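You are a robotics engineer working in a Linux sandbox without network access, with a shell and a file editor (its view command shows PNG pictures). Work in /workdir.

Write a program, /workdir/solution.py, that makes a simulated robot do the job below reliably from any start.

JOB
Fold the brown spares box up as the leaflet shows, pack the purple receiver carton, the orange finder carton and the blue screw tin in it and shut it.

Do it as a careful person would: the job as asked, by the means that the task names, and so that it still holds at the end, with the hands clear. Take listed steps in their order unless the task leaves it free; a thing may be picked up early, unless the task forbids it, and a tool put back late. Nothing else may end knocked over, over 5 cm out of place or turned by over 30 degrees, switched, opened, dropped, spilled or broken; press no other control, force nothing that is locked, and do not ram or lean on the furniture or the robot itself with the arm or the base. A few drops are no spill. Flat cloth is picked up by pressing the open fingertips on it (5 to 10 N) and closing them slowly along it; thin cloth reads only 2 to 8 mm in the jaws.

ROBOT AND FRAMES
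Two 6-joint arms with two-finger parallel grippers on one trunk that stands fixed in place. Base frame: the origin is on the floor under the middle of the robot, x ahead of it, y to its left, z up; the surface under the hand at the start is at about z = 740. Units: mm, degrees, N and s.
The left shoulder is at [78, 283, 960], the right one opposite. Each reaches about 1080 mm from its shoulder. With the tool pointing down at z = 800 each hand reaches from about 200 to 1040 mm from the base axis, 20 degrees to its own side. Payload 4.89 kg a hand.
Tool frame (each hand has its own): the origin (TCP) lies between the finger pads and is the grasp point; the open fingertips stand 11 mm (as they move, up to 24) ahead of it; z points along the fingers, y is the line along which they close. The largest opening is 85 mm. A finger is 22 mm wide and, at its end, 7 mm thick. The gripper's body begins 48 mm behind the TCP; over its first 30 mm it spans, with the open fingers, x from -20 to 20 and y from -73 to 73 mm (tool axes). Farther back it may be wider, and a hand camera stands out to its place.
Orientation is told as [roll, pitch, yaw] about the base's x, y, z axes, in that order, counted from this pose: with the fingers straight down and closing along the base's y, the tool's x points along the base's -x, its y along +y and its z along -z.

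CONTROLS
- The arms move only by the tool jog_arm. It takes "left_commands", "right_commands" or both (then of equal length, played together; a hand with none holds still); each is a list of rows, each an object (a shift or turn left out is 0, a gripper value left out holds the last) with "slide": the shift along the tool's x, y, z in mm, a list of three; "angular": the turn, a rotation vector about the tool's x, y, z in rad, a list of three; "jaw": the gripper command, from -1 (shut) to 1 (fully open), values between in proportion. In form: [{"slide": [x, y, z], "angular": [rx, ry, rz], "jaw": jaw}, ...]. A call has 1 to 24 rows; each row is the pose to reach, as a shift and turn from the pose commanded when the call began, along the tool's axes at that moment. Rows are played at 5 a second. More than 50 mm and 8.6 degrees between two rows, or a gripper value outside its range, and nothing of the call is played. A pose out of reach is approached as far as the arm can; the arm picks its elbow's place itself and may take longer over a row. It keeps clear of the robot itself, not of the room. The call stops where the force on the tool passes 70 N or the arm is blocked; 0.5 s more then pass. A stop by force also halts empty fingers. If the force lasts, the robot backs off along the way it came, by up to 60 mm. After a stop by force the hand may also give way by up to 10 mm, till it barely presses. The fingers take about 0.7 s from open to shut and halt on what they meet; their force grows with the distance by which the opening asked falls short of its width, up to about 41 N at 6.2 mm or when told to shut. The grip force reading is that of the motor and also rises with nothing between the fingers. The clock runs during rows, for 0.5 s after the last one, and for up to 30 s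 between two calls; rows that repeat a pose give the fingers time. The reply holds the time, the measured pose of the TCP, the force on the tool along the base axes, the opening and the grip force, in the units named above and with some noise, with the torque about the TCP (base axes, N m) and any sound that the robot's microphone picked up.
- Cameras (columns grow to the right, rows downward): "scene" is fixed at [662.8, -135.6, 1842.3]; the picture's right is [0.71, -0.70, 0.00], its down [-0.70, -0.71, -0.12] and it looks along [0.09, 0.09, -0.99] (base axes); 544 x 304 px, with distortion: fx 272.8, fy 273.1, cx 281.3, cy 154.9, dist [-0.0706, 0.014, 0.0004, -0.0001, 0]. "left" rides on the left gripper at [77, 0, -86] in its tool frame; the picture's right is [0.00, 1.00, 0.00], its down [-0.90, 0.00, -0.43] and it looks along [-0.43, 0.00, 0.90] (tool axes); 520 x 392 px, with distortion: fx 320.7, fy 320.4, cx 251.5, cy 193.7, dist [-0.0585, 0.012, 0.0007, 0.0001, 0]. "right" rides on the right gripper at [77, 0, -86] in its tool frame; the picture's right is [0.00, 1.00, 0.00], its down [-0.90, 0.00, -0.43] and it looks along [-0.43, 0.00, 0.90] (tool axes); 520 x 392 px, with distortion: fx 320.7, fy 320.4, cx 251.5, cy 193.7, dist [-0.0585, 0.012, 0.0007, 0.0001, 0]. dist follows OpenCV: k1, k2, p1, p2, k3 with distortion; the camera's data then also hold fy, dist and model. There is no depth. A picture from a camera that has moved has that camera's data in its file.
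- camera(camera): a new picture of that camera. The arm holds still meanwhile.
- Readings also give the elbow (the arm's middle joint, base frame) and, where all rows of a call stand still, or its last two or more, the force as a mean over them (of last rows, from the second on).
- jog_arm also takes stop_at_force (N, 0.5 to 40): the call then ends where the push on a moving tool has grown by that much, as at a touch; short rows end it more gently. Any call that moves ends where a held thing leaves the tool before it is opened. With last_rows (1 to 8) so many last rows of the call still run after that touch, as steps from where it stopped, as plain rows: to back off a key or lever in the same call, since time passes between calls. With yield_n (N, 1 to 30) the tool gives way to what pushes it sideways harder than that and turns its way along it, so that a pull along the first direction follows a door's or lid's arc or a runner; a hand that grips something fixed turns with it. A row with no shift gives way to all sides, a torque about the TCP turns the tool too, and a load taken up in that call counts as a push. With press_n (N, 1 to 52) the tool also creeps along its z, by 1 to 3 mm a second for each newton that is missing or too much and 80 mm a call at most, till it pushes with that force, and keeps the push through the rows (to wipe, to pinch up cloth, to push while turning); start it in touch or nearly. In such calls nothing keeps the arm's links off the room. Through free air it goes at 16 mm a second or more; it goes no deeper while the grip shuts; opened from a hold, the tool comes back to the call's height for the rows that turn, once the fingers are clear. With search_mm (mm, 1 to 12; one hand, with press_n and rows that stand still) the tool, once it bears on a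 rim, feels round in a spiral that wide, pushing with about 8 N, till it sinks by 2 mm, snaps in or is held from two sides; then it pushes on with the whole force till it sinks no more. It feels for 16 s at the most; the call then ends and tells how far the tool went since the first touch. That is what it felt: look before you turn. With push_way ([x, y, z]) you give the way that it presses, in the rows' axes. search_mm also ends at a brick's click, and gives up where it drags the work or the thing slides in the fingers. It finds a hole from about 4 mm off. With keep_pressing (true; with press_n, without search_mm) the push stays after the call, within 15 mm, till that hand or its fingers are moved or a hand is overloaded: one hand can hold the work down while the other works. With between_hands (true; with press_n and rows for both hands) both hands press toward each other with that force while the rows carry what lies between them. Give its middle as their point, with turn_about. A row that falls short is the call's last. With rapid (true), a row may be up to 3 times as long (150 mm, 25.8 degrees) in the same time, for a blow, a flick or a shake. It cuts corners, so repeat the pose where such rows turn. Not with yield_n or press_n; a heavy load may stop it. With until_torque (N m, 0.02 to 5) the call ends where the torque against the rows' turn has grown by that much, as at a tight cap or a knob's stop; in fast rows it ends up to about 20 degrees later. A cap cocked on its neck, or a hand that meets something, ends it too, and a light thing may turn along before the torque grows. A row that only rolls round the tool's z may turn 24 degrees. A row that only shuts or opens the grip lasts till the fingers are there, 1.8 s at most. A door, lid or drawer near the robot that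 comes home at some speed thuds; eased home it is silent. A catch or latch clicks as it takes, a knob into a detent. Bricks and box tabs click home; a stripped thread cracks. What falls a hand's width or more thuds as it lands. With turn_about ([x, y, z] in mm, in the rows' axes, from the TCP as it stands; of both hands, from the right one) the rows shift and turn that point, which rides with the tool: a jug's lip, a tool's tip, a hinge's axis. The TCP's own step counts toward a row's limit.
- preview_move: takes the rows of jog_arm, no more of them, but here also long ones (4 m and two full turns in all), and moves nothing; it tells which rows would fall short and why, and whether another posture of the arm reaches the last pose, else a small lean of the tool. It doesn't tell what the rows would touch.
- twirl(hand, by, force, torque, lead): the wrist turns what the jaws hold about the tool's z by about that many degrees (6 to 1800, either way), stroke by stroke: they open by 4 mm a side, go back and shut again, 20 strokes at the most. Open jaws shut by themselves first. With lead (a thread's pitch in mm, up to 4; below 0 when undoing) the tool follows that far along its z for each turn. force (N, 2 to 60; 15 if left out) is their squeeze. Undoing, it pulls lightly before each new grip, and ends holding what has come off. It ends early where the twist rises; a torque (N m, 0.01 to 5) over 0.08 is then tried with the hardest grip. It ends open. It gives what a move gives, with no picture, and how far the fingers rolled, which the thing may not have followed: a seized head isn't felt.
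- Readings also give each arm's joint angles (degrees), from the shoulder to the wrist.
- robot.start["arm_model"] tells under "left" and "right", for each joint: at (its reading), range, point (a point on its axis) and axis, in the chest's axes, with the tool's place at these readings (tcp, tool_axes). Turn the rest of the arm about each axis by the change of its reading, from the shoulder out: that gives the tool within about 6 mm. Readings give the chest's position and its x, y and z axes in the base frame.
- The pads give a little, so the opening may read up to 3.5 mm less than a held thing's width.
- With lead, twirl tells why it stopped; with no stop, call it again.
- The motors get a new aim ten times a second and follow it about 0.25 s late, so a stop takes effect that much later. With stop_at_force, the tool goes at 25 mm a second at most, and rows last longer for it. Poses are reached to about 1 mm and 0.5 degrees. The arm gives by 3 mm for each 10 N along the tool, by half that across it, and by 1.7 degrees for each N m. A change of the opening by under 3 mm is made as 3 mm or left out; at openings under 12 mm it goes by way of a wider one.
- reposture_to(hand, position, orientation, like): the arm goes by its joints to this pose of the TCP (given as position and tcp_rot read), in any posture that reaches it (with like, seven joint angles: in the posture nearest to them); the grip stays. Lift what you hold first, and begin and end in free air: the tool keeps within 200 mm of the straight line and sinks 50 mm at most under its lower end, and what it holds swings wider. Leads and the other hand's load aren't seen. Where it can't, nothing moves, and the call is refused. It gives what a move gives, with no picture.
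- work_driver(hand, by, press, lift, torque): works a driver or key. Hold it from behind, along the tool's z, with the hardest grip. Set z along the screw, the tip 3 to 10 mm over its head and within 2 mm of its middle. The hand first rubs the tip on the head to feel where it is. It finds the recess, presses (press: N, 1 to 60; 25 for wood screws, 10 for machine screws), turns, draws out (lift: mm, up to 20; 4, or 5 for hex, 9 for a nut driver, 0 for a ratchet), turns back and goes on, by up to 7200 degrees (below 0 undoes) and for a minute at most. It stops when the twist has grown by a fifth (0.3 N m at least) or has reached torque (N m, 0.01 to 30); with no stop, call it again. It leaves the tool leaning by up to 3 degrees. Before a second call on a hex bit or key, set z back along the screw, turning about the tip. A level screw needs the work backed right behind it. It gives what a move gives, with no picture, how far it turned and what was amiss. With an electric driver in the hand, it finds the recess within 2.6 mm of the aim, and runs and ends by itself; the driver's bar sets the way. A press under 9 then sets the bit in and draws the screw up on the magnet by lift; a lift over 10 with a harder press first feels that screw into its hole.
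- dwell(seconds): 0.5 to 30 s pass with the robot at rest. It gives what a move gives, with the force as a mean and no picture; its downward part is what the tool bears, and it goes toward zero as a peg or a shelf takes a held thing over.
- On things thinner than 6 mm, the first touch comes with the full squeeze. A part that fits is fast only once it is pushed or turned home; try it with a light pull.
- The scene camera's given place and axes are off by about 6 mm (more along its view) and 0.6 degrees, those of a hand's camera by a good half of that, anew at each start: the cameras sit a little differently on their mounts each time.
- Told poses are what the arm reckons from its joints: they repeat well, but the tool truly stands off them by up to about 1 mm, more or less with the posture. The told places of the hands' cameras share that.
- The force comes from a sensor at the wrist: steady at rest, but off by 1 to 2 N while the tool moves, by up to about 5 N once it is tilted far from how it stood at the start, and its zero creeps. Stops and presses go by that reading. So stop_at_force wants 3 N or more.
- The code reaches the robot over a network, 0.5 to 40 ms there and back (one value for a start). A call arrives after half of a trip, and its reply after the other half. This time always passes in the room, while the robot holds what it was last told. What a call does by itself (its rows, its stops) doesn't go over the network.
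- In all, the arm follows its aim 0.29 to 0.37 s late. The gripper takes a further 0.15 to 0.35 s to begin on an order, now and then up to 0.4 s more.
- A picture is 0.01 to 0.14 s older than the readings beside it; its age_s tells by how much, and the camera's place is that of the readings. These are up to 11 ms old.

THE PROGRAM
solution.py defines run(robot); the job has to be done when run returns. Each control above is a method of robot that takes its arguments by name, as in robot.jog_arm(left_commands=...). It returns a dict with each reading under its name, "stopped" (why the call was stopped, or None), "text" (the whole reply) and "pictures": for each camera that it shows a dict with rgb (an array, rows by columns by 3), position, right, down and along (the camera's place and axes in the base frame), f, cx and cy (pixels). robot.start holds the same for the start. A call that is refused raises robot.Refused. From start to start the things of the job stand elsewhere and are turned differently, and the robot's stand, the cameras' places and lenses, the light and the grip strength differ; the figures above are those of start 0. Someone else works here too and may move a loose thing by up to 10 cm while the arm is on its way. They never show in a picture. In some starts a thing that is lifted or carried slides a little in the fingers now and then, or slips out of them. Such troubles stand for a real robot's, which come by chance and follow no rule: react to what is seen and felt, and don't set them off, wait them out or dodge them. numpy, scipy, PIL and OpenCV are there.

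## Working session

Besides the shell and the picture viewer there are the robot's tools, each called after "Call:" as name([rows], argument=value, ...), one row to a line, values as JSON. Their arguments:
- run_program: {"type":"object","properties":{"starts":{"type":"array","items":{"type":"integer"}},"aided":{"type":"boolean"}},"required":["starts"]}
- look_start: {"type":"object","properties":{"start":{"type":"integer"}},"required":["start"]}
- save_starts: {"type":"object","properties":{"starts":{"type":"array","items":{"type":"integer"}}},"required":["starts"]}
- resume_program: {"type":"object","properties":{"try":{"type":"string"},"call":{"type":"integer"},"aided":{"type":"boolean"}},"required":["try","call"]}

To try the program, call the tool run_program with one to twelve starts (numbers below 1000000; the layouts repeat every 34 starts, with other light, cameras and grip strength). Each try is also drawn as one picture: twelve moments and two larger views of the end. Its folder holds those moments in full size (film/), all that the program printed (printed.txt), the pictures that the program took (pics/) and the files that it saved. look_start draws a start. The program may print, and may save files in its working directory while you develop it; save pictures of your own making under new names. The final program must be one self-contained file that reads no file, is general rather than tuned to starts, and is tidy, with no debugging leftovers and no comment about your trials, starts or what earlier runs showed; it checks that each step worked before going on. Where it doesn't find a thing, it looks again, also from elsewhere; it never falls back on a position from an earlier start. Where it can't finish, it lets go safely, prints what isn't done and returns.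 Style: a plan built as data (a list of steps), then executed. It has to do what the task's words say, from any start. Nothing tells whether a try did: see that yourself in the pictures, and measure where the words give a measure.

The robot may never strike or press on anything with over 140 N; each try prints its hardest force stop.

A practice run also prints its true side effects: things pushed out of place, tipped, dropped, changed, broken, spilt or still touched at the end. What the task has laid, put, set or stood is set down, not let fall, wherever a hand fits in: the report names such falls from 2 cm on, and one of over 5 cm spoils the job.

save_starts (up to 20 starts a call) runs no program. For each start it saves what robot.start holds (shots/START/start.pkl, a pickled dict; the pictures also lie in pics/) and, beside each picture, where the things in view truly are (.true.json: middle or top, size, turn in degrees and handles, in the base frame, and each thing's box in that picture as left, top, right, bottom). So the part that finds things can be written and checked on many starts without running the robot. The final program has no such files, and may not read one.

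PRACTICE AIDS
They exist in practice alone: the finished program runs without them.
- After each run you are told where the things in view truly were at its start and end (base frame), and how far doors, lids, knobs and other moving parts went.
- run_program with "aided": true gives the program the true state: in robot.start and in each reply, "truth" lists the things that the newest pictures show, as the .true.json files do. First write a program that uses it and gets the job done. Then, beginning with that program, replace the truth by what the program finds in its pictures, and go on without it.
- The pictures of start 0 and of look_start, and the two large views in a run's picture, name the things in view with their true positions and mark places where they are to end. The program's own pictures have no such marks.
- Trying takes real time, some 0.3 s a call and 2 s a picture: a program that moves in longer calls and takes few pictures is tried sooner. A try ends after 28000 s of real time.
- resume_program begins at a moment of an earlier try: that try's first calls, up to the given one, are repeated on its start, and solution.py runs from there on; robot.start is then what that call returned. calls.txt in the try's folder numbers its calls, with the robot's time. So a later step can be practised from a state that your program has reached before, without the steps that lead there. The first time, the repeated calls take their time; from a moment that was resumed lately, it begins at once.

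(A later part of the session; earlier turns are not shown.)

View /workdir/runs/074_start187/film.png

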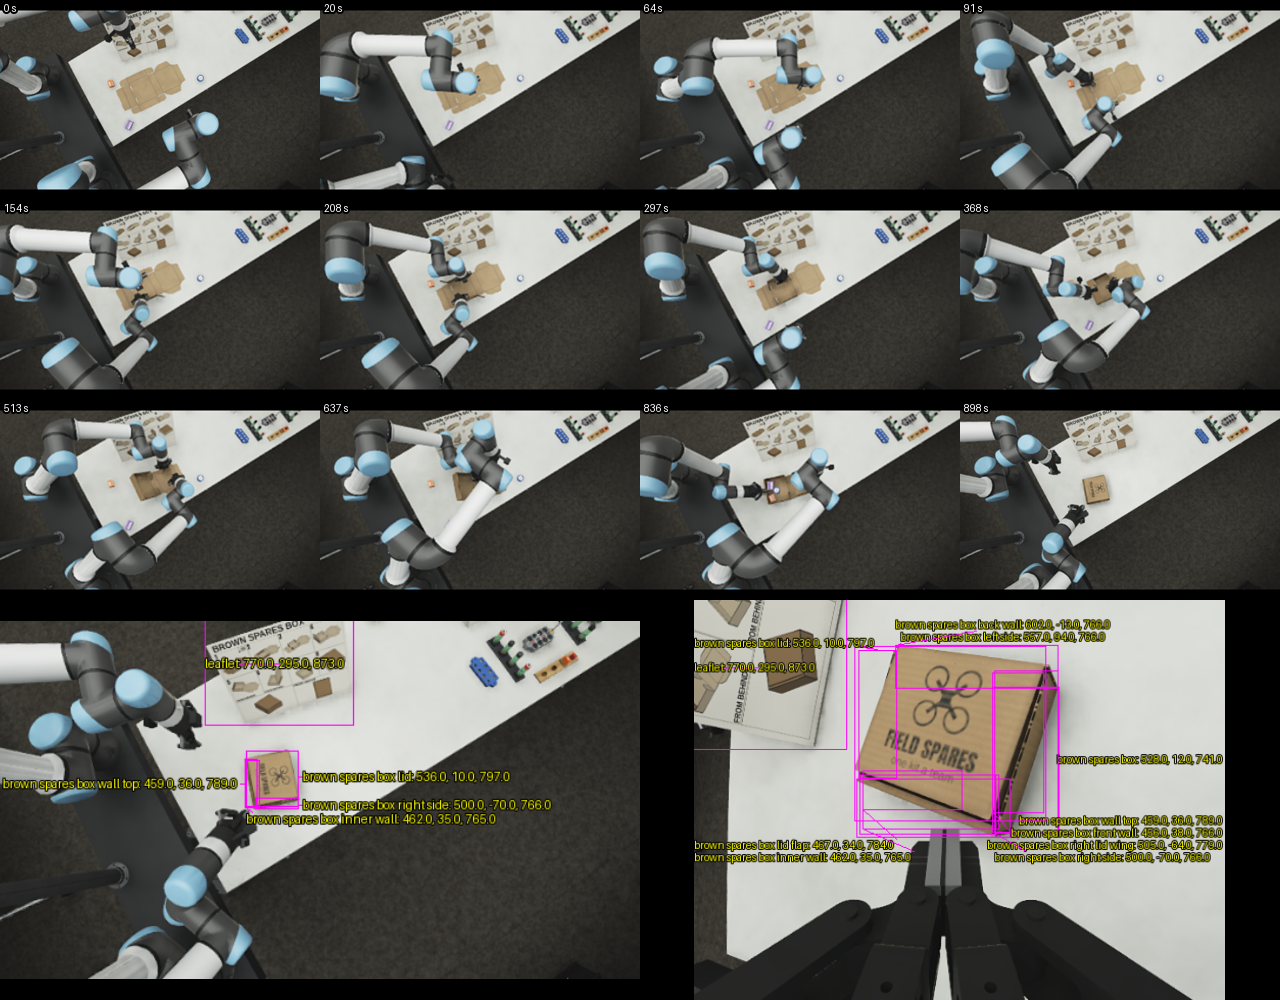

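```bash
cd /workdir && wc -l src/*.py && cat src/40_bench.py
```

```text
  288 src/10_geometry.py
  114 src/20_motion.py
  255 src/30_vision.py
  304 src/40_bench.py
  223 src/45_eyes.py
  673 src/60_steps.py
  140 src/70_plan.py
 1997 total


# ---------------------------------------------------------------- sharing the bench between two arms

ARM_GAP, ELBOW_ROOM, THING_GAP, CARD_GAP, LIMB_GAP, HOVER = 25.0, 90.0, 8.0, 5.0, 28.0, 80.0
STIFFNESS, HOLD_FORCE = 2.5, 50.0
# Searches for a better place, coarse then fine: the strides in x, y and yaw, how many of them, and the gap to keep.
SEARCHES = ((vec(30, 30, 15), (10, 10, 8), 12), (vec(15, 15, 7.5), (14, 14, 22), 7))


def thinned(poses, count=6):
    """A few of the poses, among them the first two and the last."""
    return poses[:1] + [poses[k] for k in sorted({round(k) for k in np.linspace(1, len(poses) - 1, count)})]


def gap_between(centres, radii, tree):
    """The gap between a set of balls and a set of points."""
    return float((tree.query(centres)[0] - radii).min())


def hand_gap(pose, tree):
    """The gap between a hand, its pads left out, and a set of points."""
    balls = hand_balls(round(pose.opening))[12:]
    return gap_between(balls[:, :3] @ pose.axes.T + pose.tcp, balls[:, 3], tree)


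def limb_gap(posture, tree, frame=Frame()):
    """The gap between an arm, its hand left out, and a set of points given in this frame."""
    return gap_between(frame.local(posture.centres[-LIMB_BALLS:]), posture.radii[-LIMB_BALLS:], tree)


def holding_pose(spot, lean, direction, facing):
    """A shut fingertip with its corner on the spot, leaning in that direction."""
    towards = level(direction)
    return Pose(spot + FINGER_HALF_WIDTH * (UP * sind(lean) - towards * cosd(lean)),
                leaning(facing * towards, towards, lean))


class Demand:
    """What a step asks of the arms, in the box frame.

    ways: the working hand's poses, for each hand and variant; states: the shapes that the box takes meanwhile;
    holds: the keys of the poses in which the other hand may press on it; force: how hard;
    duets: for each variant, pairs of poses that the two hands take at the same time later on;
    allows: a further test of a hand and variant, given the box's place."""

    def __init__(self, ways, states, holds=None, force=HOLD_FORCE, duets=None, allows=lambda key, box: True):
        self.ways = {key: thinned(way) for key, way in ways.items()}
        self.card = cKDTree(np.vstack([box_points(state) for state in states]))
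        self.holds = holds and {key: holding_pose(*key) for key in holds
                                if hand_gap(holding_pose(*key), self.card) > CARD_GAP}
        self.force, self.duets, self.allows = force, duets or {}, allows


def holds_on(spots):
    return list(itertools.product(spots, (15, 30, 42), range(0, 360, 30), SIGNS))


def for_both(ways):
    return {(hand, variant): way for hand in HANDS for variant, way in ways.items()}


class Bench:
    """What is known of the table, and the ways of the arms over it."""

    def __init__(self, robot):
        self.arms = Arms(robot)
        self.state = dict.fromkeys([*PANELS, 'tilted', 'x', 'y', 'yaw'], 0.0)
        self.items, self.contents, self.fixtures, self.table = {}, [], {}, None
        self.holder, self.hold_key = None, None

    @property
    def box(self):
        return place_of(self.state)

    def things(self, but=None):
        """Points on everything that stands on the table apart from the box."""
        loose = [place_of(state)(item.points) for item, state in self.items.items() if item is not but]
        return cKDTree(np.vstack([*self.fixtures.values(), *loose]))

    def card(self):
        """Points on the box and on what has been packed in it."""
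        return cKDTree(self.box(np.vstack([box_points(self.state), *self.contents])))

    def inside_table(self, points):
        """How far these points lie within the table's edge."""
        return -(points[..., :2] @ self.table[:, :2].T + self.table[:, 2]).max(-1)

    # ways through free air

    def route(self, hand, goal):
        """A clear way from where the hand is to the goal, or None."""
        arms, start = self.arms, self.arms.aim[hand]
        other, things, card = arms.posture(OTHER[hand]), self.things(), self.card()

        def gaps(pose):
            posture = arms.posture(hand, pose)
            centres, radii = posture.centres, posture.radii
            if arms.laden[hand]:
                centres, radii = np.vstack([centres, LOAD_BALLS @ pose.axes.T + pose.tip]), np.r_[radii, [12] * 6]
            return vec(posture.reserve, posture.gap_to(other.centres, other.radii), gap_between(centres, radii, things),
                       gap_between(centres, radii, card), limb_gap(posture, card), min(centres[:, 2] - radii) - TABLE)

        if gaps(goal)[1] < ARM_GAP / 3:
            return None
        wanted = np.minimum(vec(6, ARM_GAP, 15, 12, LIMB_GAP, 12), np.minimum(gaps(start), gaps(goal)) - 3)
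        ways = [[]]
        for height in TABLE + vec(0, 110, 170, 240, 320, 400):
            above = [pose.at_height(max(height, start.tip[2], goal.tip[2])) for pose in (start, goal)]
            back = [pose.shifted(-pose.axes[:, 2] * max(0, height - pose.tip[2])) for pose in (start, goal)]
            ways += [above[:1], above[1:], above, back, [above[0], back[1]], [back[0], above[1]]]
            ways += [[ends[0], rest.at_height(above[0].tip[2]), ends[1]]
                     for rest in self.rests(hand)[:2] for ends in (above, back)]
        for way in ways:
            poses = [start]
            for pose in way + [goal]:
                leg = arms.swing(hand, poses[-1], pose)
                if any((gaps(step) < wanted).any() for step in leg):
                    break
                poses += leg
            else:
                return poses[1:]
        return None

    def rests(self, hand):
        s = HANDS[hand]
        return [Pose(vec(x, s * y, TABLE + z), leaning(level(180 - s * 30)), self.arms.aim[hand].opening)
                for x, y, z in ((520, 300, 200), (420, 200, 200), (450, 480, 200), (330, 330, 330), (450, 480, 380))]

    def park(self, hand, clear_of=()):
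        """Takes a hand back to its own side, clear of these postures of the other arm; tells if it could."""
        things, card = self.things(), self.card()
        for room, rest in itertools.product((ELBOW_ROOM, ARM_GAP), self.rests(hand)):
            posture = self.arms.posture(hand, rest)
            if min(gap_between(posture.centres, posture.radii, tree) for tree in (things, card)) > 30 and \
                    all(posture.gap_to(other.centres, other.radii) > room for other in clear_of):
                way = self.route(hand, rest)
                if way:
                    self.arms.glide(hand, *way)
                    return True
        return False

    def travel(self, hand, goal, then=(), park=True):
        """Brings a hand to the goal. An idle arm first makes room for that, and for the poses that follow."""
        other = OTHER[hand]
        postures = [self.arms.posture(hand, pose) for pose in (goal, *then)]
        idle, busy = self.arms.posture(other), self.holder == other or not park
        crowded = not busy and min(p.gap_to(idle.centres, idle.radii) for p in postures) < ELBOW_ROOM
        way = None if crowded else self.route(hand, goal)
        if not way and not busy and not self.park(other, postures):
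            self.park(hand)
            self.park(other, postures)
        way = way or self.route(hand, goal)
        if not way:
            raise Trouble(f'the {hand} hand finds no clear way')
        self.arms.glide(hand, *way)

    # which hand does what

    def room_for(self, hand, poses, things, margin=0):
        """The arm's postures along these poses, or None if one is out of reach or too near a thing."""
        postures = []
        for pose in poses:
            posture = self.arms.posture(hand, pose)
            if not posture.possible(margin) or (postures and abs(posture.spin - postures[-1].spin) > 120) or \
                    gap_between(posture.centres, posture.radii, things) < THING_GAP + margin:
                return None
            postures.append(posture)
        return postures

    def options(self, demand, box, things, margin=0):
        """Yields (merit, hand, variant, hold) for each way to meet a demand with the box at this place."""

        def room(hand, poses):
            found = self.room_for(hand, [pose.placed(box) for pose in poses], things, margin)
            clear = found and min(limb_gap(posture, demand.card, box) for posture in found) > LIMB_GAP + margin / 2
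            return found if clear else None

        @functools.lru_cache(maxsize=None)
        def holding(hand, key):
            found = self.inside_table(box(demand.holds[key].tip)) > 20 and room(hand, [demand.holds[key]])
            return found[0] if found else None

        def in_duet(hand, pair):
            both = [room(h, [pose]) for h, pose in zip((hand, OTHER[hand]), pair)]
            return all(both) and both[0][0].gap_to(both[1][0].centres, both[1][0].radii) > ARM_GAP / 2 + margin

        for (hand, variant), way in demand.ways.items():
            postures = room(hand, way[::-1])
            if not postures or any(self.inside_table(box(pose.tip)) < margin - 15
                                   for pose in way if pose.tip[2] < CARD):
                continue
            duets = demand.duets.get(variant, ())
            if not demand.allows((hand, variant), box) or not all(in_duet(hand, pair) for pair in duets):
                continue
            merit = min(60, *(p.reserve for p in postures)) / 3 - variant[0] \
                - abs(postures[-1].spin - self.arms.posture(hand).spin) / 30
            if demand.holds is None:
                yield merit, hand, variant, None
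                continue
            centres, radii = np.vstack([p.centres for p in postures]), np.hstack([p.radii for p in postures])
            for key in demand.holds:
                posture = holding(OTHER[hand], key)
                gap = posture.gap_to(centres, radii) if posture else 0
                if gap > ARM_GAP + margin:
                    kept = 30 * ((self.holder, self.hold_key) == (OTHER[hand], key))
                    ease = min(gap, 70) / 2 + min(posture.reserve, 60) / 6 - key[1] / 5
                    yield merit + ease + kept, hand, variant, key

    def cast(self, demand):
        """The best of the options where the box now stands, or None."""
        return max(self.options(demand, self.box, self.things()), key=lambda option: option[0], default=None)

    # holding the box down

    def hold(self, hand, key, pose, force):
        """Presses the box to the table and keeps it there."""
        arms = self.arms
        self.travel(hand, pose.at_height(TABLE + HOVER + 10), [pose])
        if not arms.touch(hand, pose.shifted(UP * -6)) or arms.aim[hand].tip[2] > pose.tip[2] + 12:
            raise Trouble('the holding hand does not meet the box where it should')
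        self.holder, self.hold_key = hand, key
        arms.press(hand, force)
        sideways = np.clip(arms.force(hand) * (1, 1, 0) / 4, -4, 4)
        arms.press(hand, force, [arms.aim[hand].shifted(sideways)] * 3, keep=True)

    def let_go(self):
        """Lifts the holding hand off the box, once the other one is out of its way."""
        arms, hand = self.arms, self.holder
        if hand:
            way = in_steps(arms.aim[hand], [arms.aim[hand].at_height(TABLE + HOVER + 10)], 30)
            postures, other = [arms.posture(hand, pose) for pose in way], arms.posture(OTHER[hand])
            if min(posture.gap_to(other.centres, other.radii) for posture in postures) < ARM_GAP:
                self.park(OTHER[hand], postures)
            self.holder = self.hold_key = None
            arms.lift_off(hand, 30)
            arms.glide(hand, way[-1])

    def free_hands(self):
        """Sets down whatever is held, opens a little and lifts both hands off the work."""
        arms = self.arms
        for hand in sorted(HANDS, key=lambda hand: hand == self.holder):
            if hand == self.holder:
                self.let_go()
                continue
            arms.resume_from_readings(hand)
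            if arms.laden[hand] and arms.grips(hand):
                arms.touch(hand, arms.aim[hand].at_height(TABLE + 2))
            arms.laden[hand] = False
            here = arms.measured(hand)
            if hand_gap(here, self.card()) < 40 or here.tip[2] < TABLE + HOVER:
                here = here.opened(min(WIDEST, here.opening + 14))
                arms.play(hand, in_steps(arms.aim[hand], [here] * 4))
                arms.play(hand, in_steps(arms.aim[hand], [here.shifted(-here.axes[:, 2] * 70)], 15))

    # where the box should stand

    def slides(self, stride, span, gap):
        """Yields the ways, as lists of frames, on which the box can slide to a free place; short ones first."""
        card, tray = box_points({**self.state, 'back': 0}), box_points({}, ['floor', 'back'])[::15]
        footprint, things = cKDTree(card[:, :2]), self.things().data
        things = things[things[:, 2] < TABLE + 50]

        def frame(move):
            return place_of({key: self.state[key] + by for key, by in zip(('x', 'y', 'yaw'), move * stride)})

        @functools.lru_cache(maxsize=None)
        def room(*move):
            box = frame(move)
            return min(footprint.query(box.local(things)[:, :2], distance_upper_bound=25)[0].min(),
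                       self.inside_table(box(tray)).min() + 10, self.inside_table(box(card[::20])).min() + 110)

        costs = {by: norm(vec(*by) * (1, 1, 1.2)) for by in itertools.product((-1, 0, 1), repeat=3)}
        queue, seen = [(0, (0, 0, 0), [])], set()
        while queue:
            length, move, way = heapq.heappop(queue)
            if move in seen or max(abs(vec(*move)) - span) > 0:
                continue
            if way and min(room(*point) for point in np.linspace(way[-1], move, 4)[1:]) < min(gap, room(*way[-1]) + 1):
                continue
            seen.add(move)
            way = way + [move]
            if len(way) > 1 and room(*move) > 1.5 * gap:
                yield [frame(point) for point in way]
            for by, cost in costs.items():
                heapq.heappush(queue, (length + cost, tuple(a + b for a, b in zip(move, by)), way))

    def better_place(self, demands, grips, stride, span, gap):
        """A hand, a grip and a way to the place at which the longest run of these demands can be met."""
        things, best, longest = self.things(), None, 0
        for way in self.slides(stride, span, gap):
            def met(demand):
                return next(self.options(demand, way[-1], things, margin=gap * 2 / 3), None)

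            if not all(met(demand) for demand in demands[longest::-1]):
                continue
            for hand, grip in itertools.product(HANDS, grips):
                if self.room_for(hand, [grip.placed(frame) for frame in way], things):
                    best = hand, grip, way
                    longest += len(list(itertools.takewhile(met, demands[longest:])))
                    break
            if longest == len(demands):
                break
        return best
```

```bash
cd /workdir && cat src/60_steps.py | head -420
```

```text
# ---------------------------------------------------------------- the steps

WING_HOLDS = (205, 170, 235)
RIM_HOLD = (0, -72.5, 51), 45, 270, 1


def corner(point, out, lean=0.0, facing=1):
    """A shut fingertip with its corner at the point, standing on the side 'out' of it and leaning that way."""
    return Pose(point + FINGER_HALF_WIDTH * (out * cosd(lean) - UP * sind(lean)), leaning(facing * out, out, lean))


def front_pad(facing, y, z, lean, opening):
    """Open fingers that close along the box's y and lean to its front, with the front pad's tip at (y, z)."""
    across = vec(0, cosd(lean), sind(lean))
    return Pose(vec(0, y, z) + across * opening / 2, leaning(facing * EX, -EY, lean), opening)


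class Step:
    """One step on the box. A variant is a tuple that begins with what speaks against it."""

    label = ''
    outcome = {}
    mishaps = []
    scans = {}
    target = eye = rests_on = None

    def demand(self, bench, state):
        raise NotImplementedError

    def perform(self, bench, eyes, hand, variant):
        raise NotImplementedError

    def worked(self, state):
        raise NotImplementedError

    def check(self, bench, eyes, hand):
        bench.state.update(self.outcome)
        eyes.look(hand, self.target, self.eye, self.scans, [self.outcome] + self.mishaps)
        worked = self.worked(bench.state)
        if worked:
            bench.state.update({name: angle for name, angle in self.outcome.items()
                                if name in PANELS and name not in self.scans})
        return worked

    @staticmethod
    def approach(bench, hand, way):
        way = [pose.placed(bench.box) for pose in thinned(way)]
        bench.travel(hand, way[0], way[1:])

    @staticmethod
    def follow(bench, hand, poses, step=ROW_MM):
        bench.arms.glide(hand, *(pose.placed(bench.box) for pose in poses), step=step)


class Lift(Step):
    """A shut fingertip prises a flat panel up by its cut edge, then gets behind it and pushes it over."""

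    crease = out = reach = dwell = None
    radius = prise_to = bite = None

    def at(self, facing, across, z, lean=0.0):
        return corner(self.crease + self.out * across + UP * z, self.out, lean, facing)

    def lies_low(self, state):
        raise NotImplementedError

    def way(self, state, variant):
        raise NotImplementedError

    def retreat(self, way):
        raise NotImplementedError

    def bear_on_edge(self, bench, hand, facing):
        """Feels for the card's top and then its edge, and bears on that. Returns how far they are off the plan."""
        arms, out = bench.arms, bench.box.axes @ self.out
        over, start = (self.at(facing, self.reach + by, 0).placed(bench.box) for by in (-6, 7))
        arms.glide(hand, over.shifted(UP * 12))
        if not arms.touch(hand, over.shifted(-UP), 3):
            raise Trouble('the fingertip does not meet the card')
        top = arms.measured(hand).tip[2]
        rise = np.clip(top - TABLE - CARD, -1.5, 1) - 1.5
        arms.glide(hand, over.at_height(top + 3), start.at_height(top + 3), *[start.shifted(UP * rise)] * 2)
        arms.glide(hand, *[start.shifted(UP * rise - out * 8)] * 2, step=4)
        for _ in range(7):
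            short = self.bite - arms.force(hand) @ out
            if short < 2:
                break
            arms.play(hand, [arms.aim[hand].shifted(-out * min(3, short / STIFFNESS))] * 2)
        return self.out * np.clip((arms.measured(hand).tip - start.tip) @ out + 7, -5, 5) + UP * (rise + 1)

    def prise(self, bench, hand, facing):
        """Bends the edge up by friction, far enough for it to stay off the table. Returns its offset from the plan."""
        arms, arc = bench.arms, []
        for a in range(5, self.prise_to + 1, 5):
            r = self.radius - self.bite / STIFFNESS - 0.1 * a
            arc.append((self.reach - self.radius + r * cosd(a), 0.5 + (r + 2) * sind(a)))
        for _ in range(3):
            offset = self.bear_on_edge(bench, hand, facing)
            self.follow(bench, hand, [self.at(facing, *point).shifted(offset) for point in arc + arc[-1:]])
            held = norm(arms.force(hand)) > 2.5
            self.follow(bench, hand, [self.at(facing, self.reach + 10, arc[-1][1]).shifted(offset)], step=10)
            if held:
                break
        return offset

    def perform(self, bench, eyes, hand, variant):
        way = self.way(bench.state, variant)
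        self.approach(bench, hand, way)
        if self.lies_low(bench.state):
            offset = self.prise(bench, hand, variant[1])
            way = [pose.shifted(offset) for pose in way]
        self.follow(bench, hand, way[1:2] * 2 + way[2:3] * 2 + way[2:])
        if norm(bench.arms.force(hand)) > 2.5:
            bench.arms.wait(self.dwell)
        self.follow(bench, hand, self.retreat(way), step=20)


class Crease(Lift):
    """Bends a single panel so far over that it springs back to where it should stand."""

    prise_to, bite = 40, 19.0

    def __init__(self, name, crease, out, reach, spots, over, dwell, least, rest):
        self.label, self.name = f'fold the {name} up', name
        self.crease, self.out, self.spots = vec(*crease, 0), out, spots
        self.reach = self.radius = reach
        self.over, self.dwell, self.least = over, dwell, least
        self.outcome, self.scans, self.mishaps = {name: rest}, {name: (0, 120)}, [{name: 0}]
        self.target = self.crease - out * (45 if rest > 80 else 0)
        self.eye = self.target + UP * 290

    def lies_low(self, state):
        return state[self.name] < 40

    def way(self, state, variant):
        final_lean, facing = variant
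        r = self.reach * sind(50)
        if self.lies_low(state):
            points = [(self.reach + 7, 1.5)]
            for a in range(5, 51, 5):
                rho = self.reach - 4 - 0.08 * a
                points.append((rho * cosd(a) + 1.5 * sind(a), rho * sind(a) - 1.5 * cosd(a) + 0.08 * a))
        else:
            points = [(self.reach, r - 10), (self.reach * cosd(50), r - 4)]
        points += [(self.reach * cosd(a) - 2, r) for a in (65, 78)]
        points += [(r * cosd(a) + 1.5 * sind(a), 1.5 + r * sind(a) - 1.5 * cosd(a), min(5 * k, final_lean))
                   for k, a in enumerate(np.linspace(95, self.over, 7))]
        return [self.at(facing, *point) for point in [(points[0][0], HOVER)] + points]

    def retreat(self, way):
        clear = way[-7].shifted(self.out * 40 + UP * 5)
        return way[-2:-8:-1] + [clear, clear.at_height(HOVER)]

    def demand(self, bench, state):
        states = [{**state, 'tilted': True, self.name: angle} for angle in (90, (90 + self.over) / 2, self.over)]
        return Demand(for_both({variant: self.way(state, variant) for variant in itertools.product((0, 10), SIGNS)}),
                      states, holds_on(self.spots))

    def worked(self, state):
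        short = self.least - state[self.name]
        if 0 < short < 30:
            self.over, self.dwell = min(172, self.over + (short + 3) / 0.6), min(30, self.dwell + 8)
        return short <= 0


def floor_spots(s):
    return [(-s * x, y, CARD) for x in (35, 55) for y in (0, -40, 40)]


def side_wall(s):
    side = NAMED_SIDE[s]
    step = Crease(side + ' side', (s * SIDE_X, 0), s * EX, SIDE_H, floor_spots(s),
                  over=162, dwell=20, least=80, rest=92)
    for ear in (side + ' front ear', side + ' back ear'):
        step.outcome[ear], step.scans[ear], step.mishaps[0][ear] = -38, (-60, 30), 0
    return step


def lid_wing(s):
    spots = [(-s * x, y, CARD) for x in (25, 50) for y in WING_HOLDS]
    return Crease(NAMED_SIDE[s] + ' wing', (s * WING_X, 205), s * EX, WING_END - WING_X, spots,
                  over=166, dwell=7, least=82, rest=94)


def lid_flap():
    """The flap is only half creased: its spring against the front wall is what keeps the lid shut."""
    spots = [(x, y, CARD) for x in (0, -30, 30) for y in (150, 180)]
    return Crease('flap', (0, FLAP_Y), EY, FLAP_END - FLAP_Y, spots, over=112, dwell=0.5, least=42, rest=54)


class Ear(Step):
    """A shut fingertip sweeps round an ear's crease and takes the ear along."""

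    def __init__(self, s, end):
        self.s, self.end, self.side = s, end, NAMED_SIDE[s] + ' side'
        self.name = NAMED_SIDE[s] + (' front ear' if end < 0 else ' back ear')
        self.label = f'turn the {self.name} in'
        self.outcome, self.scans = {self.name: 82}, {self.name: (-50, 120), self.side: (60, 110)}
        self.target = vec(s * 45, end * 30, 0)
        self.eye = self.target + UP * 290

    def way(self, state, variant, start=-56):
        s, end, axes = self.s, self.end, leaning(level(variant[1]))
        crease = vec(s * (SIDE_X + 20 / math.tan(math.radians(state[self.side]))), end * EAR_Y, 14)
        poses = []
        for a in np.linspace(start, 160, 14):
            along, behind = vec(-s * sind(a), end * cosd(a), 0), vec(s * cosd(a), end * sind(a), 0)
            stand_off = 1.5 + FINGER_HALF_WIDTH * abs(behind @ axes[:, 0]) + SHUT_HALF_THICK * abs(behind @ axes[:, 1])
            poses.append(Pose(crease + 37 * along + stand_off * behind, axes))
        return [poses[0].at_height(HOVER)] + poses

    def demand(self, bench, state):
        ways = {variant: self.way(state, variant) for variant in ((0, 0), (0, 180), (5, 90), (5, 270))}
        return Demand(for_both(ways), [{**state, self.name: a} for a in (90, 160)], holds_on(floor_spots(self.s)))

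    def perform(self, bench, eyes, hand, variant):
        way = self.way(bench.state, variant)
        self.approach(bench, hand, way)
        self.follow(bench, hand, way[1:])
        back = self.way(bench.state, variant, start=34)
        self.follow(bench, hand, back[-2:2:-2] + [back[3].at_height(HOVER)])

    def worked(self, state):
        return state[self.name] > 66


FRONT_SPOTS = [(0, 50, CARD), (0, 35, CARD)]
SPRUNG_OPEN = [{'front': 52, 'top': 40, 'inner': inner} for inner in (20, 65)]


class FrontWall(Lift):
    """Stands the front wall up against the ears, bends its top over them and presses that crease flat."""

    label = 'stand the front wall up'
    crease, out, reach, dwell = vec(0, -WALL_Y, 0), -EY, -INNER_END - WALL_Y, 10
    radius, prise_to, bite = 49.0, 50, 14.0
    outcome, scans = {'front': 52, 'top': 50, 'inner': 15}, {'front': (0, 96), 'top': (0, 100), 'inner': (0, 110)}
    mishaps = [{'front': 0, 'top': 0, 'inner': 0}]
    target, eye = vec(0, -50, 0), vec(0, -50, 320)

    def lies_low(self, state):
        return state['front'] < 22

    def way(self, state, variant):
        if self.lies_low(state):
            points = [(108, 2, 0), (102, 7, 15), (93, 7, 15), (86, 14, 22), (78, 22, 29), (69, 30, 35), (59, 37, 35),
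                      (48, 43, 35), (37, 49, 29), (26, 54, 22), (15, 58, 15), (5, 60, 8), (-4, 62, 0)]
        else:
            points = [(110, 13, 0)] + [(38 * cosd(a) + 1.5, 38 * sind(a), 0) for a in range(20, 91, 10)] + [(1, 62, 0)]
        points += [(-21 * sind(a), 49.5 + 21 * cosd(a), 0) for a in range(30, 91, 15)] + [(-22, z, 0) for z in (44, 39)]
        return [self.at(variant[1], *point) for point in [(110, HOVER, 0)] + points]

    def retreat(self, way):
        return [way[-1].shifted(vec(0, y, z)) for y, z in ((0, 16), (-5, 30), (-35, 60), (-60, 80))]

    def demand(self, bench, state):
        return Demand(for_both({(0, facing): self.way(state, (0, facing)) for facing in SIGNS}),
                      [state, {**state, 'front': 90, 'top': 70, 'inner': 20}], holds_on(FRONT_SPOTS))

    def worked(self, state):
        return state['front'] > 35 and state['front'] + state['top'] + state['inner'] > 75


class InnerWall(Step):
    """One pad backs the front wall while the other rolls the inner wall down over the ears, into its slots."""

    label = 'roll the inner wall in'
    outcome, scans, mishaps = {'front': 90, 'top': 80, 'inner': 100}, {'front': (30, 96)}, SPRUNG_OPEN
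    target, eye = vec(0, -30, 0), vec(0, -30, 300)

    @staticmethod
    def way(state, variant):
        outer_pad, most = functools.partial(front_pad, variant[1]), variant[2]

        def on_wall(angle, off):
            return -WALL_Y - 40 * cosd(angle) - off * sind(angle), 1.5 + 40 * sind(angle) - off * cosd(angle)

        wall = min(state['front'], 60)
        first = outer_pad(*on_wall(wall, 11), 45, 80)
        poses = [first.shifted(-first.axes[:, 2] * 60), first]
        poses += [outer_pad(*on_wall(a, 1.5), lean, w) for a, lean, w in np.linspace((wall, 48, 80), (88, most, 74), 6)]
        # Rows of height, lean and opening. The rear fingertip first has to pass over the inner wall's edge.
        # The front wall then stays just short of upright: past that it swings the ears into the inner wall's way.
        over = [(45, most, 60), (45, most, 45)]
        roll = [(44, 32, 45), (43, 16, 43), (40, 2, 40), (32, 0, 36), (24, 0, 32)]
        close = [(6, 0, 31), (7, 0, 26), (9, 0, 21), (11, 0, 16), (13, 0, 12), (15, 0, 8)]
        return poses + [outer_pad(-WALL_Y - off, *row)
                        for off, rows in ((2, over), (3.5, roll), (2, close)) for row in rows]

    def demand(self, bench, state):
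        variants = [(cost, facing, lean) for cost, lean in ((0, 54), (20, 48)) for facing in SIGNS]
        return Demand(for_both({variant: self.way(state, variant) for variant in variants}),
                      [state, {**state, 'front': 90, 'top': 90, 'inner': 0}], holds_on(FRONT_SPOTS))

    def perform(self, bench, eyes, hand, variant):
        way = self.way(bench.state, variant)
        self.approach(bench, hand, way)
        self.follow(bench, hand, way[1:8])
        for pose in way[8:]:
            self.follow(bench, hand, [pose] * 3, step=7)
            if bench.arms.measured(hand).opening > pose.opening + 8:
                self.follow(bench, hand, [pose.opened(70)] * 4)
                raise Trouble('the inner wall jams between the fingers')
        self.follow(bench, hand, [way[-1].opened(0)] * 4)
        self.drag_down(bench.arms, hand)

    @staticmethod
    def drag_down(arms, hand):
        """Pushes the shut pads down the walls, so that their friction draws the tabs into the slots, and lets go."""
        start = arms.measured(hand).tip[2]
        for force in (25, 40, 52, 52):
            arms.press(hand, force)
            if arms.measured(hand).tip[2] < start - 4:
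                break
        arms.press(hand, 5)
        arms.resume_from_readings(hand)
        loose = arms.aim[hand].opened(30).shifted(UP * 3)
        arms.glide(hand, *[loose] * 4, loose.at_height(TABLE + HOVER))

    def worked(self, state):
        return state['front'] >= 80


class Tabs(Step):
    """A shut fingertip presses the top of the front wall down until both tabs are home."""

    label = 'press the tabs home'
    outcome, scans, mishaps = {'front': 90, 'top': 92, 'inner': 87}, {'front': (30, 96)}, SPRUNG_OPEN
    target, eye = vec(0, -10, 0), vec(0, -10, 320)

    def __init__(self, rests_on):
        self.rests_on, self.height = rests_on, math.inf

    @staticmethod
    def way(variant):
        return [Pose(vec(0, -72, z), leaning(variant[1] * EY)) for z in (HOVER, 60, 45)]

    def demand(self, bench, state):
        return Demand(for_both({(0, facing): self.way((0, facing)) for facing in SIGNS}), [state])

    def perform(self, bench, eyes, hand, variant):
        arms, way = bench.arms, self.way(variant)
        self.approach(bench, hand, way)
        self.follow(bench, hand, way[1:2])
        if not arms.touch(hand, way[2].placed(bench.box)):
            raise Trouble('the fingertip misses the top of the front wall')
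        arms.press(hand, 15)
        arms.press(hand, 30)
        self.height = arms.measured(hand).tip[2] - TABLE
        arms.lift_off(hand, 40)

    def worked(self, state):
        return state['front'] >= 80 and self.height < 53.5


class BackWall(Step):
    """With the lid held flat, a shut fingertip swings the tray up by its front wall until the ears meet the back wall.
    The box then stays tilted, so the lid's wings and flap can be folded against the table."""

    label = 'fold the back wall up'
    outcome, scans, mishaps = {'back': 41, 'tilted': True}, {'back': (0, 80)}, [{'back': 0}]
    target, eye = vec(0, 60, 0), vec(0, 20, 400)

    @staticmethod
    def at(facing, angle, off=0.0):
        return corner(fold('back', -angle)(vec(0, -WALL_Y - off, 22)), -EY, 0, facing)

    def way(self, state, variant):
        start = state['back'] if state['tilted'] else 0
        first = self.at(variant[1], start, 14)
        return [first.shifted(UP * 65), first] + [self.at(variant[1], a) for a in np.linspace(start, 90, 23)]

    def demand(self, bench, state):
        spots = [(x, y, CARD) for x in (-25, 25) for y in WING_HOLDS]
        return Demand(for_both({(0, facing): self.way(state, (0, facing)) for facing in SIGNS}),
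                      [{**state, 'tilted': True, 'back': a} for a in (0, 45, 90)], holds_on(spots))

    def perform(self, bench, eyes, hand, variant):
        way = self.way(bench.state, variant)
        self.approach(bench, hand, way)
        self.follow(bench, hand, way[1:2] * 2 + way[2:3] * 3 + way[3:])
        bench.arms.wait(20)
        back = [self.at(variant[1], a, max(0, 54 - a)) for a in range(86, 40, -4)]
        self.follow(bench, hand, back + [back[-1].shifted(vec(0, -15, 40))])

    def worked(self, state):
        return state['back'] > 25


def wall_grip(state, s, facing, lean=0.0):
    """Shut fingers astride a side wall."""
    return Pose(panel_frames(state)['floor'](vec(s * SIDE_X, 0, 22)), leaning(facing * EY, EY, lean))


def pinch_wall(arms, hand, pose):
    """Brings the open fingers down astride a wall and shuts them on it."""
    if arms.touch(hand, pose, 6):
        raise Trouble('the fingers come down on the wall')
    arms.glide(hand, *[pose.opened(0)] * 4)
    if arms.measured(hand).opening < 1:
        raise Trouble('the fingers miss the wall')


class SetLevel(Step):
    """Takes the tilted box by a side wall and lowers it onto its floor, which raises the lid."""

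    label = 'set the box on its floor'
    outcome, scans = {'tilted': False}, {'back': (0, 80)}
    target, eye = vec(0, 30, 0), vec(0, -10, 360)

    def __init__(self, rests_on):
        self.rests_on = rests_on

    @staticmethod
    def way(state, variant):
        _, lean, s, facing = variant
        grip = wall_grip(state, s, facing, lean)
        arc = [grip.placed(fold('back', a)) for a in np.linspace(0, state['back'], 10)]
```

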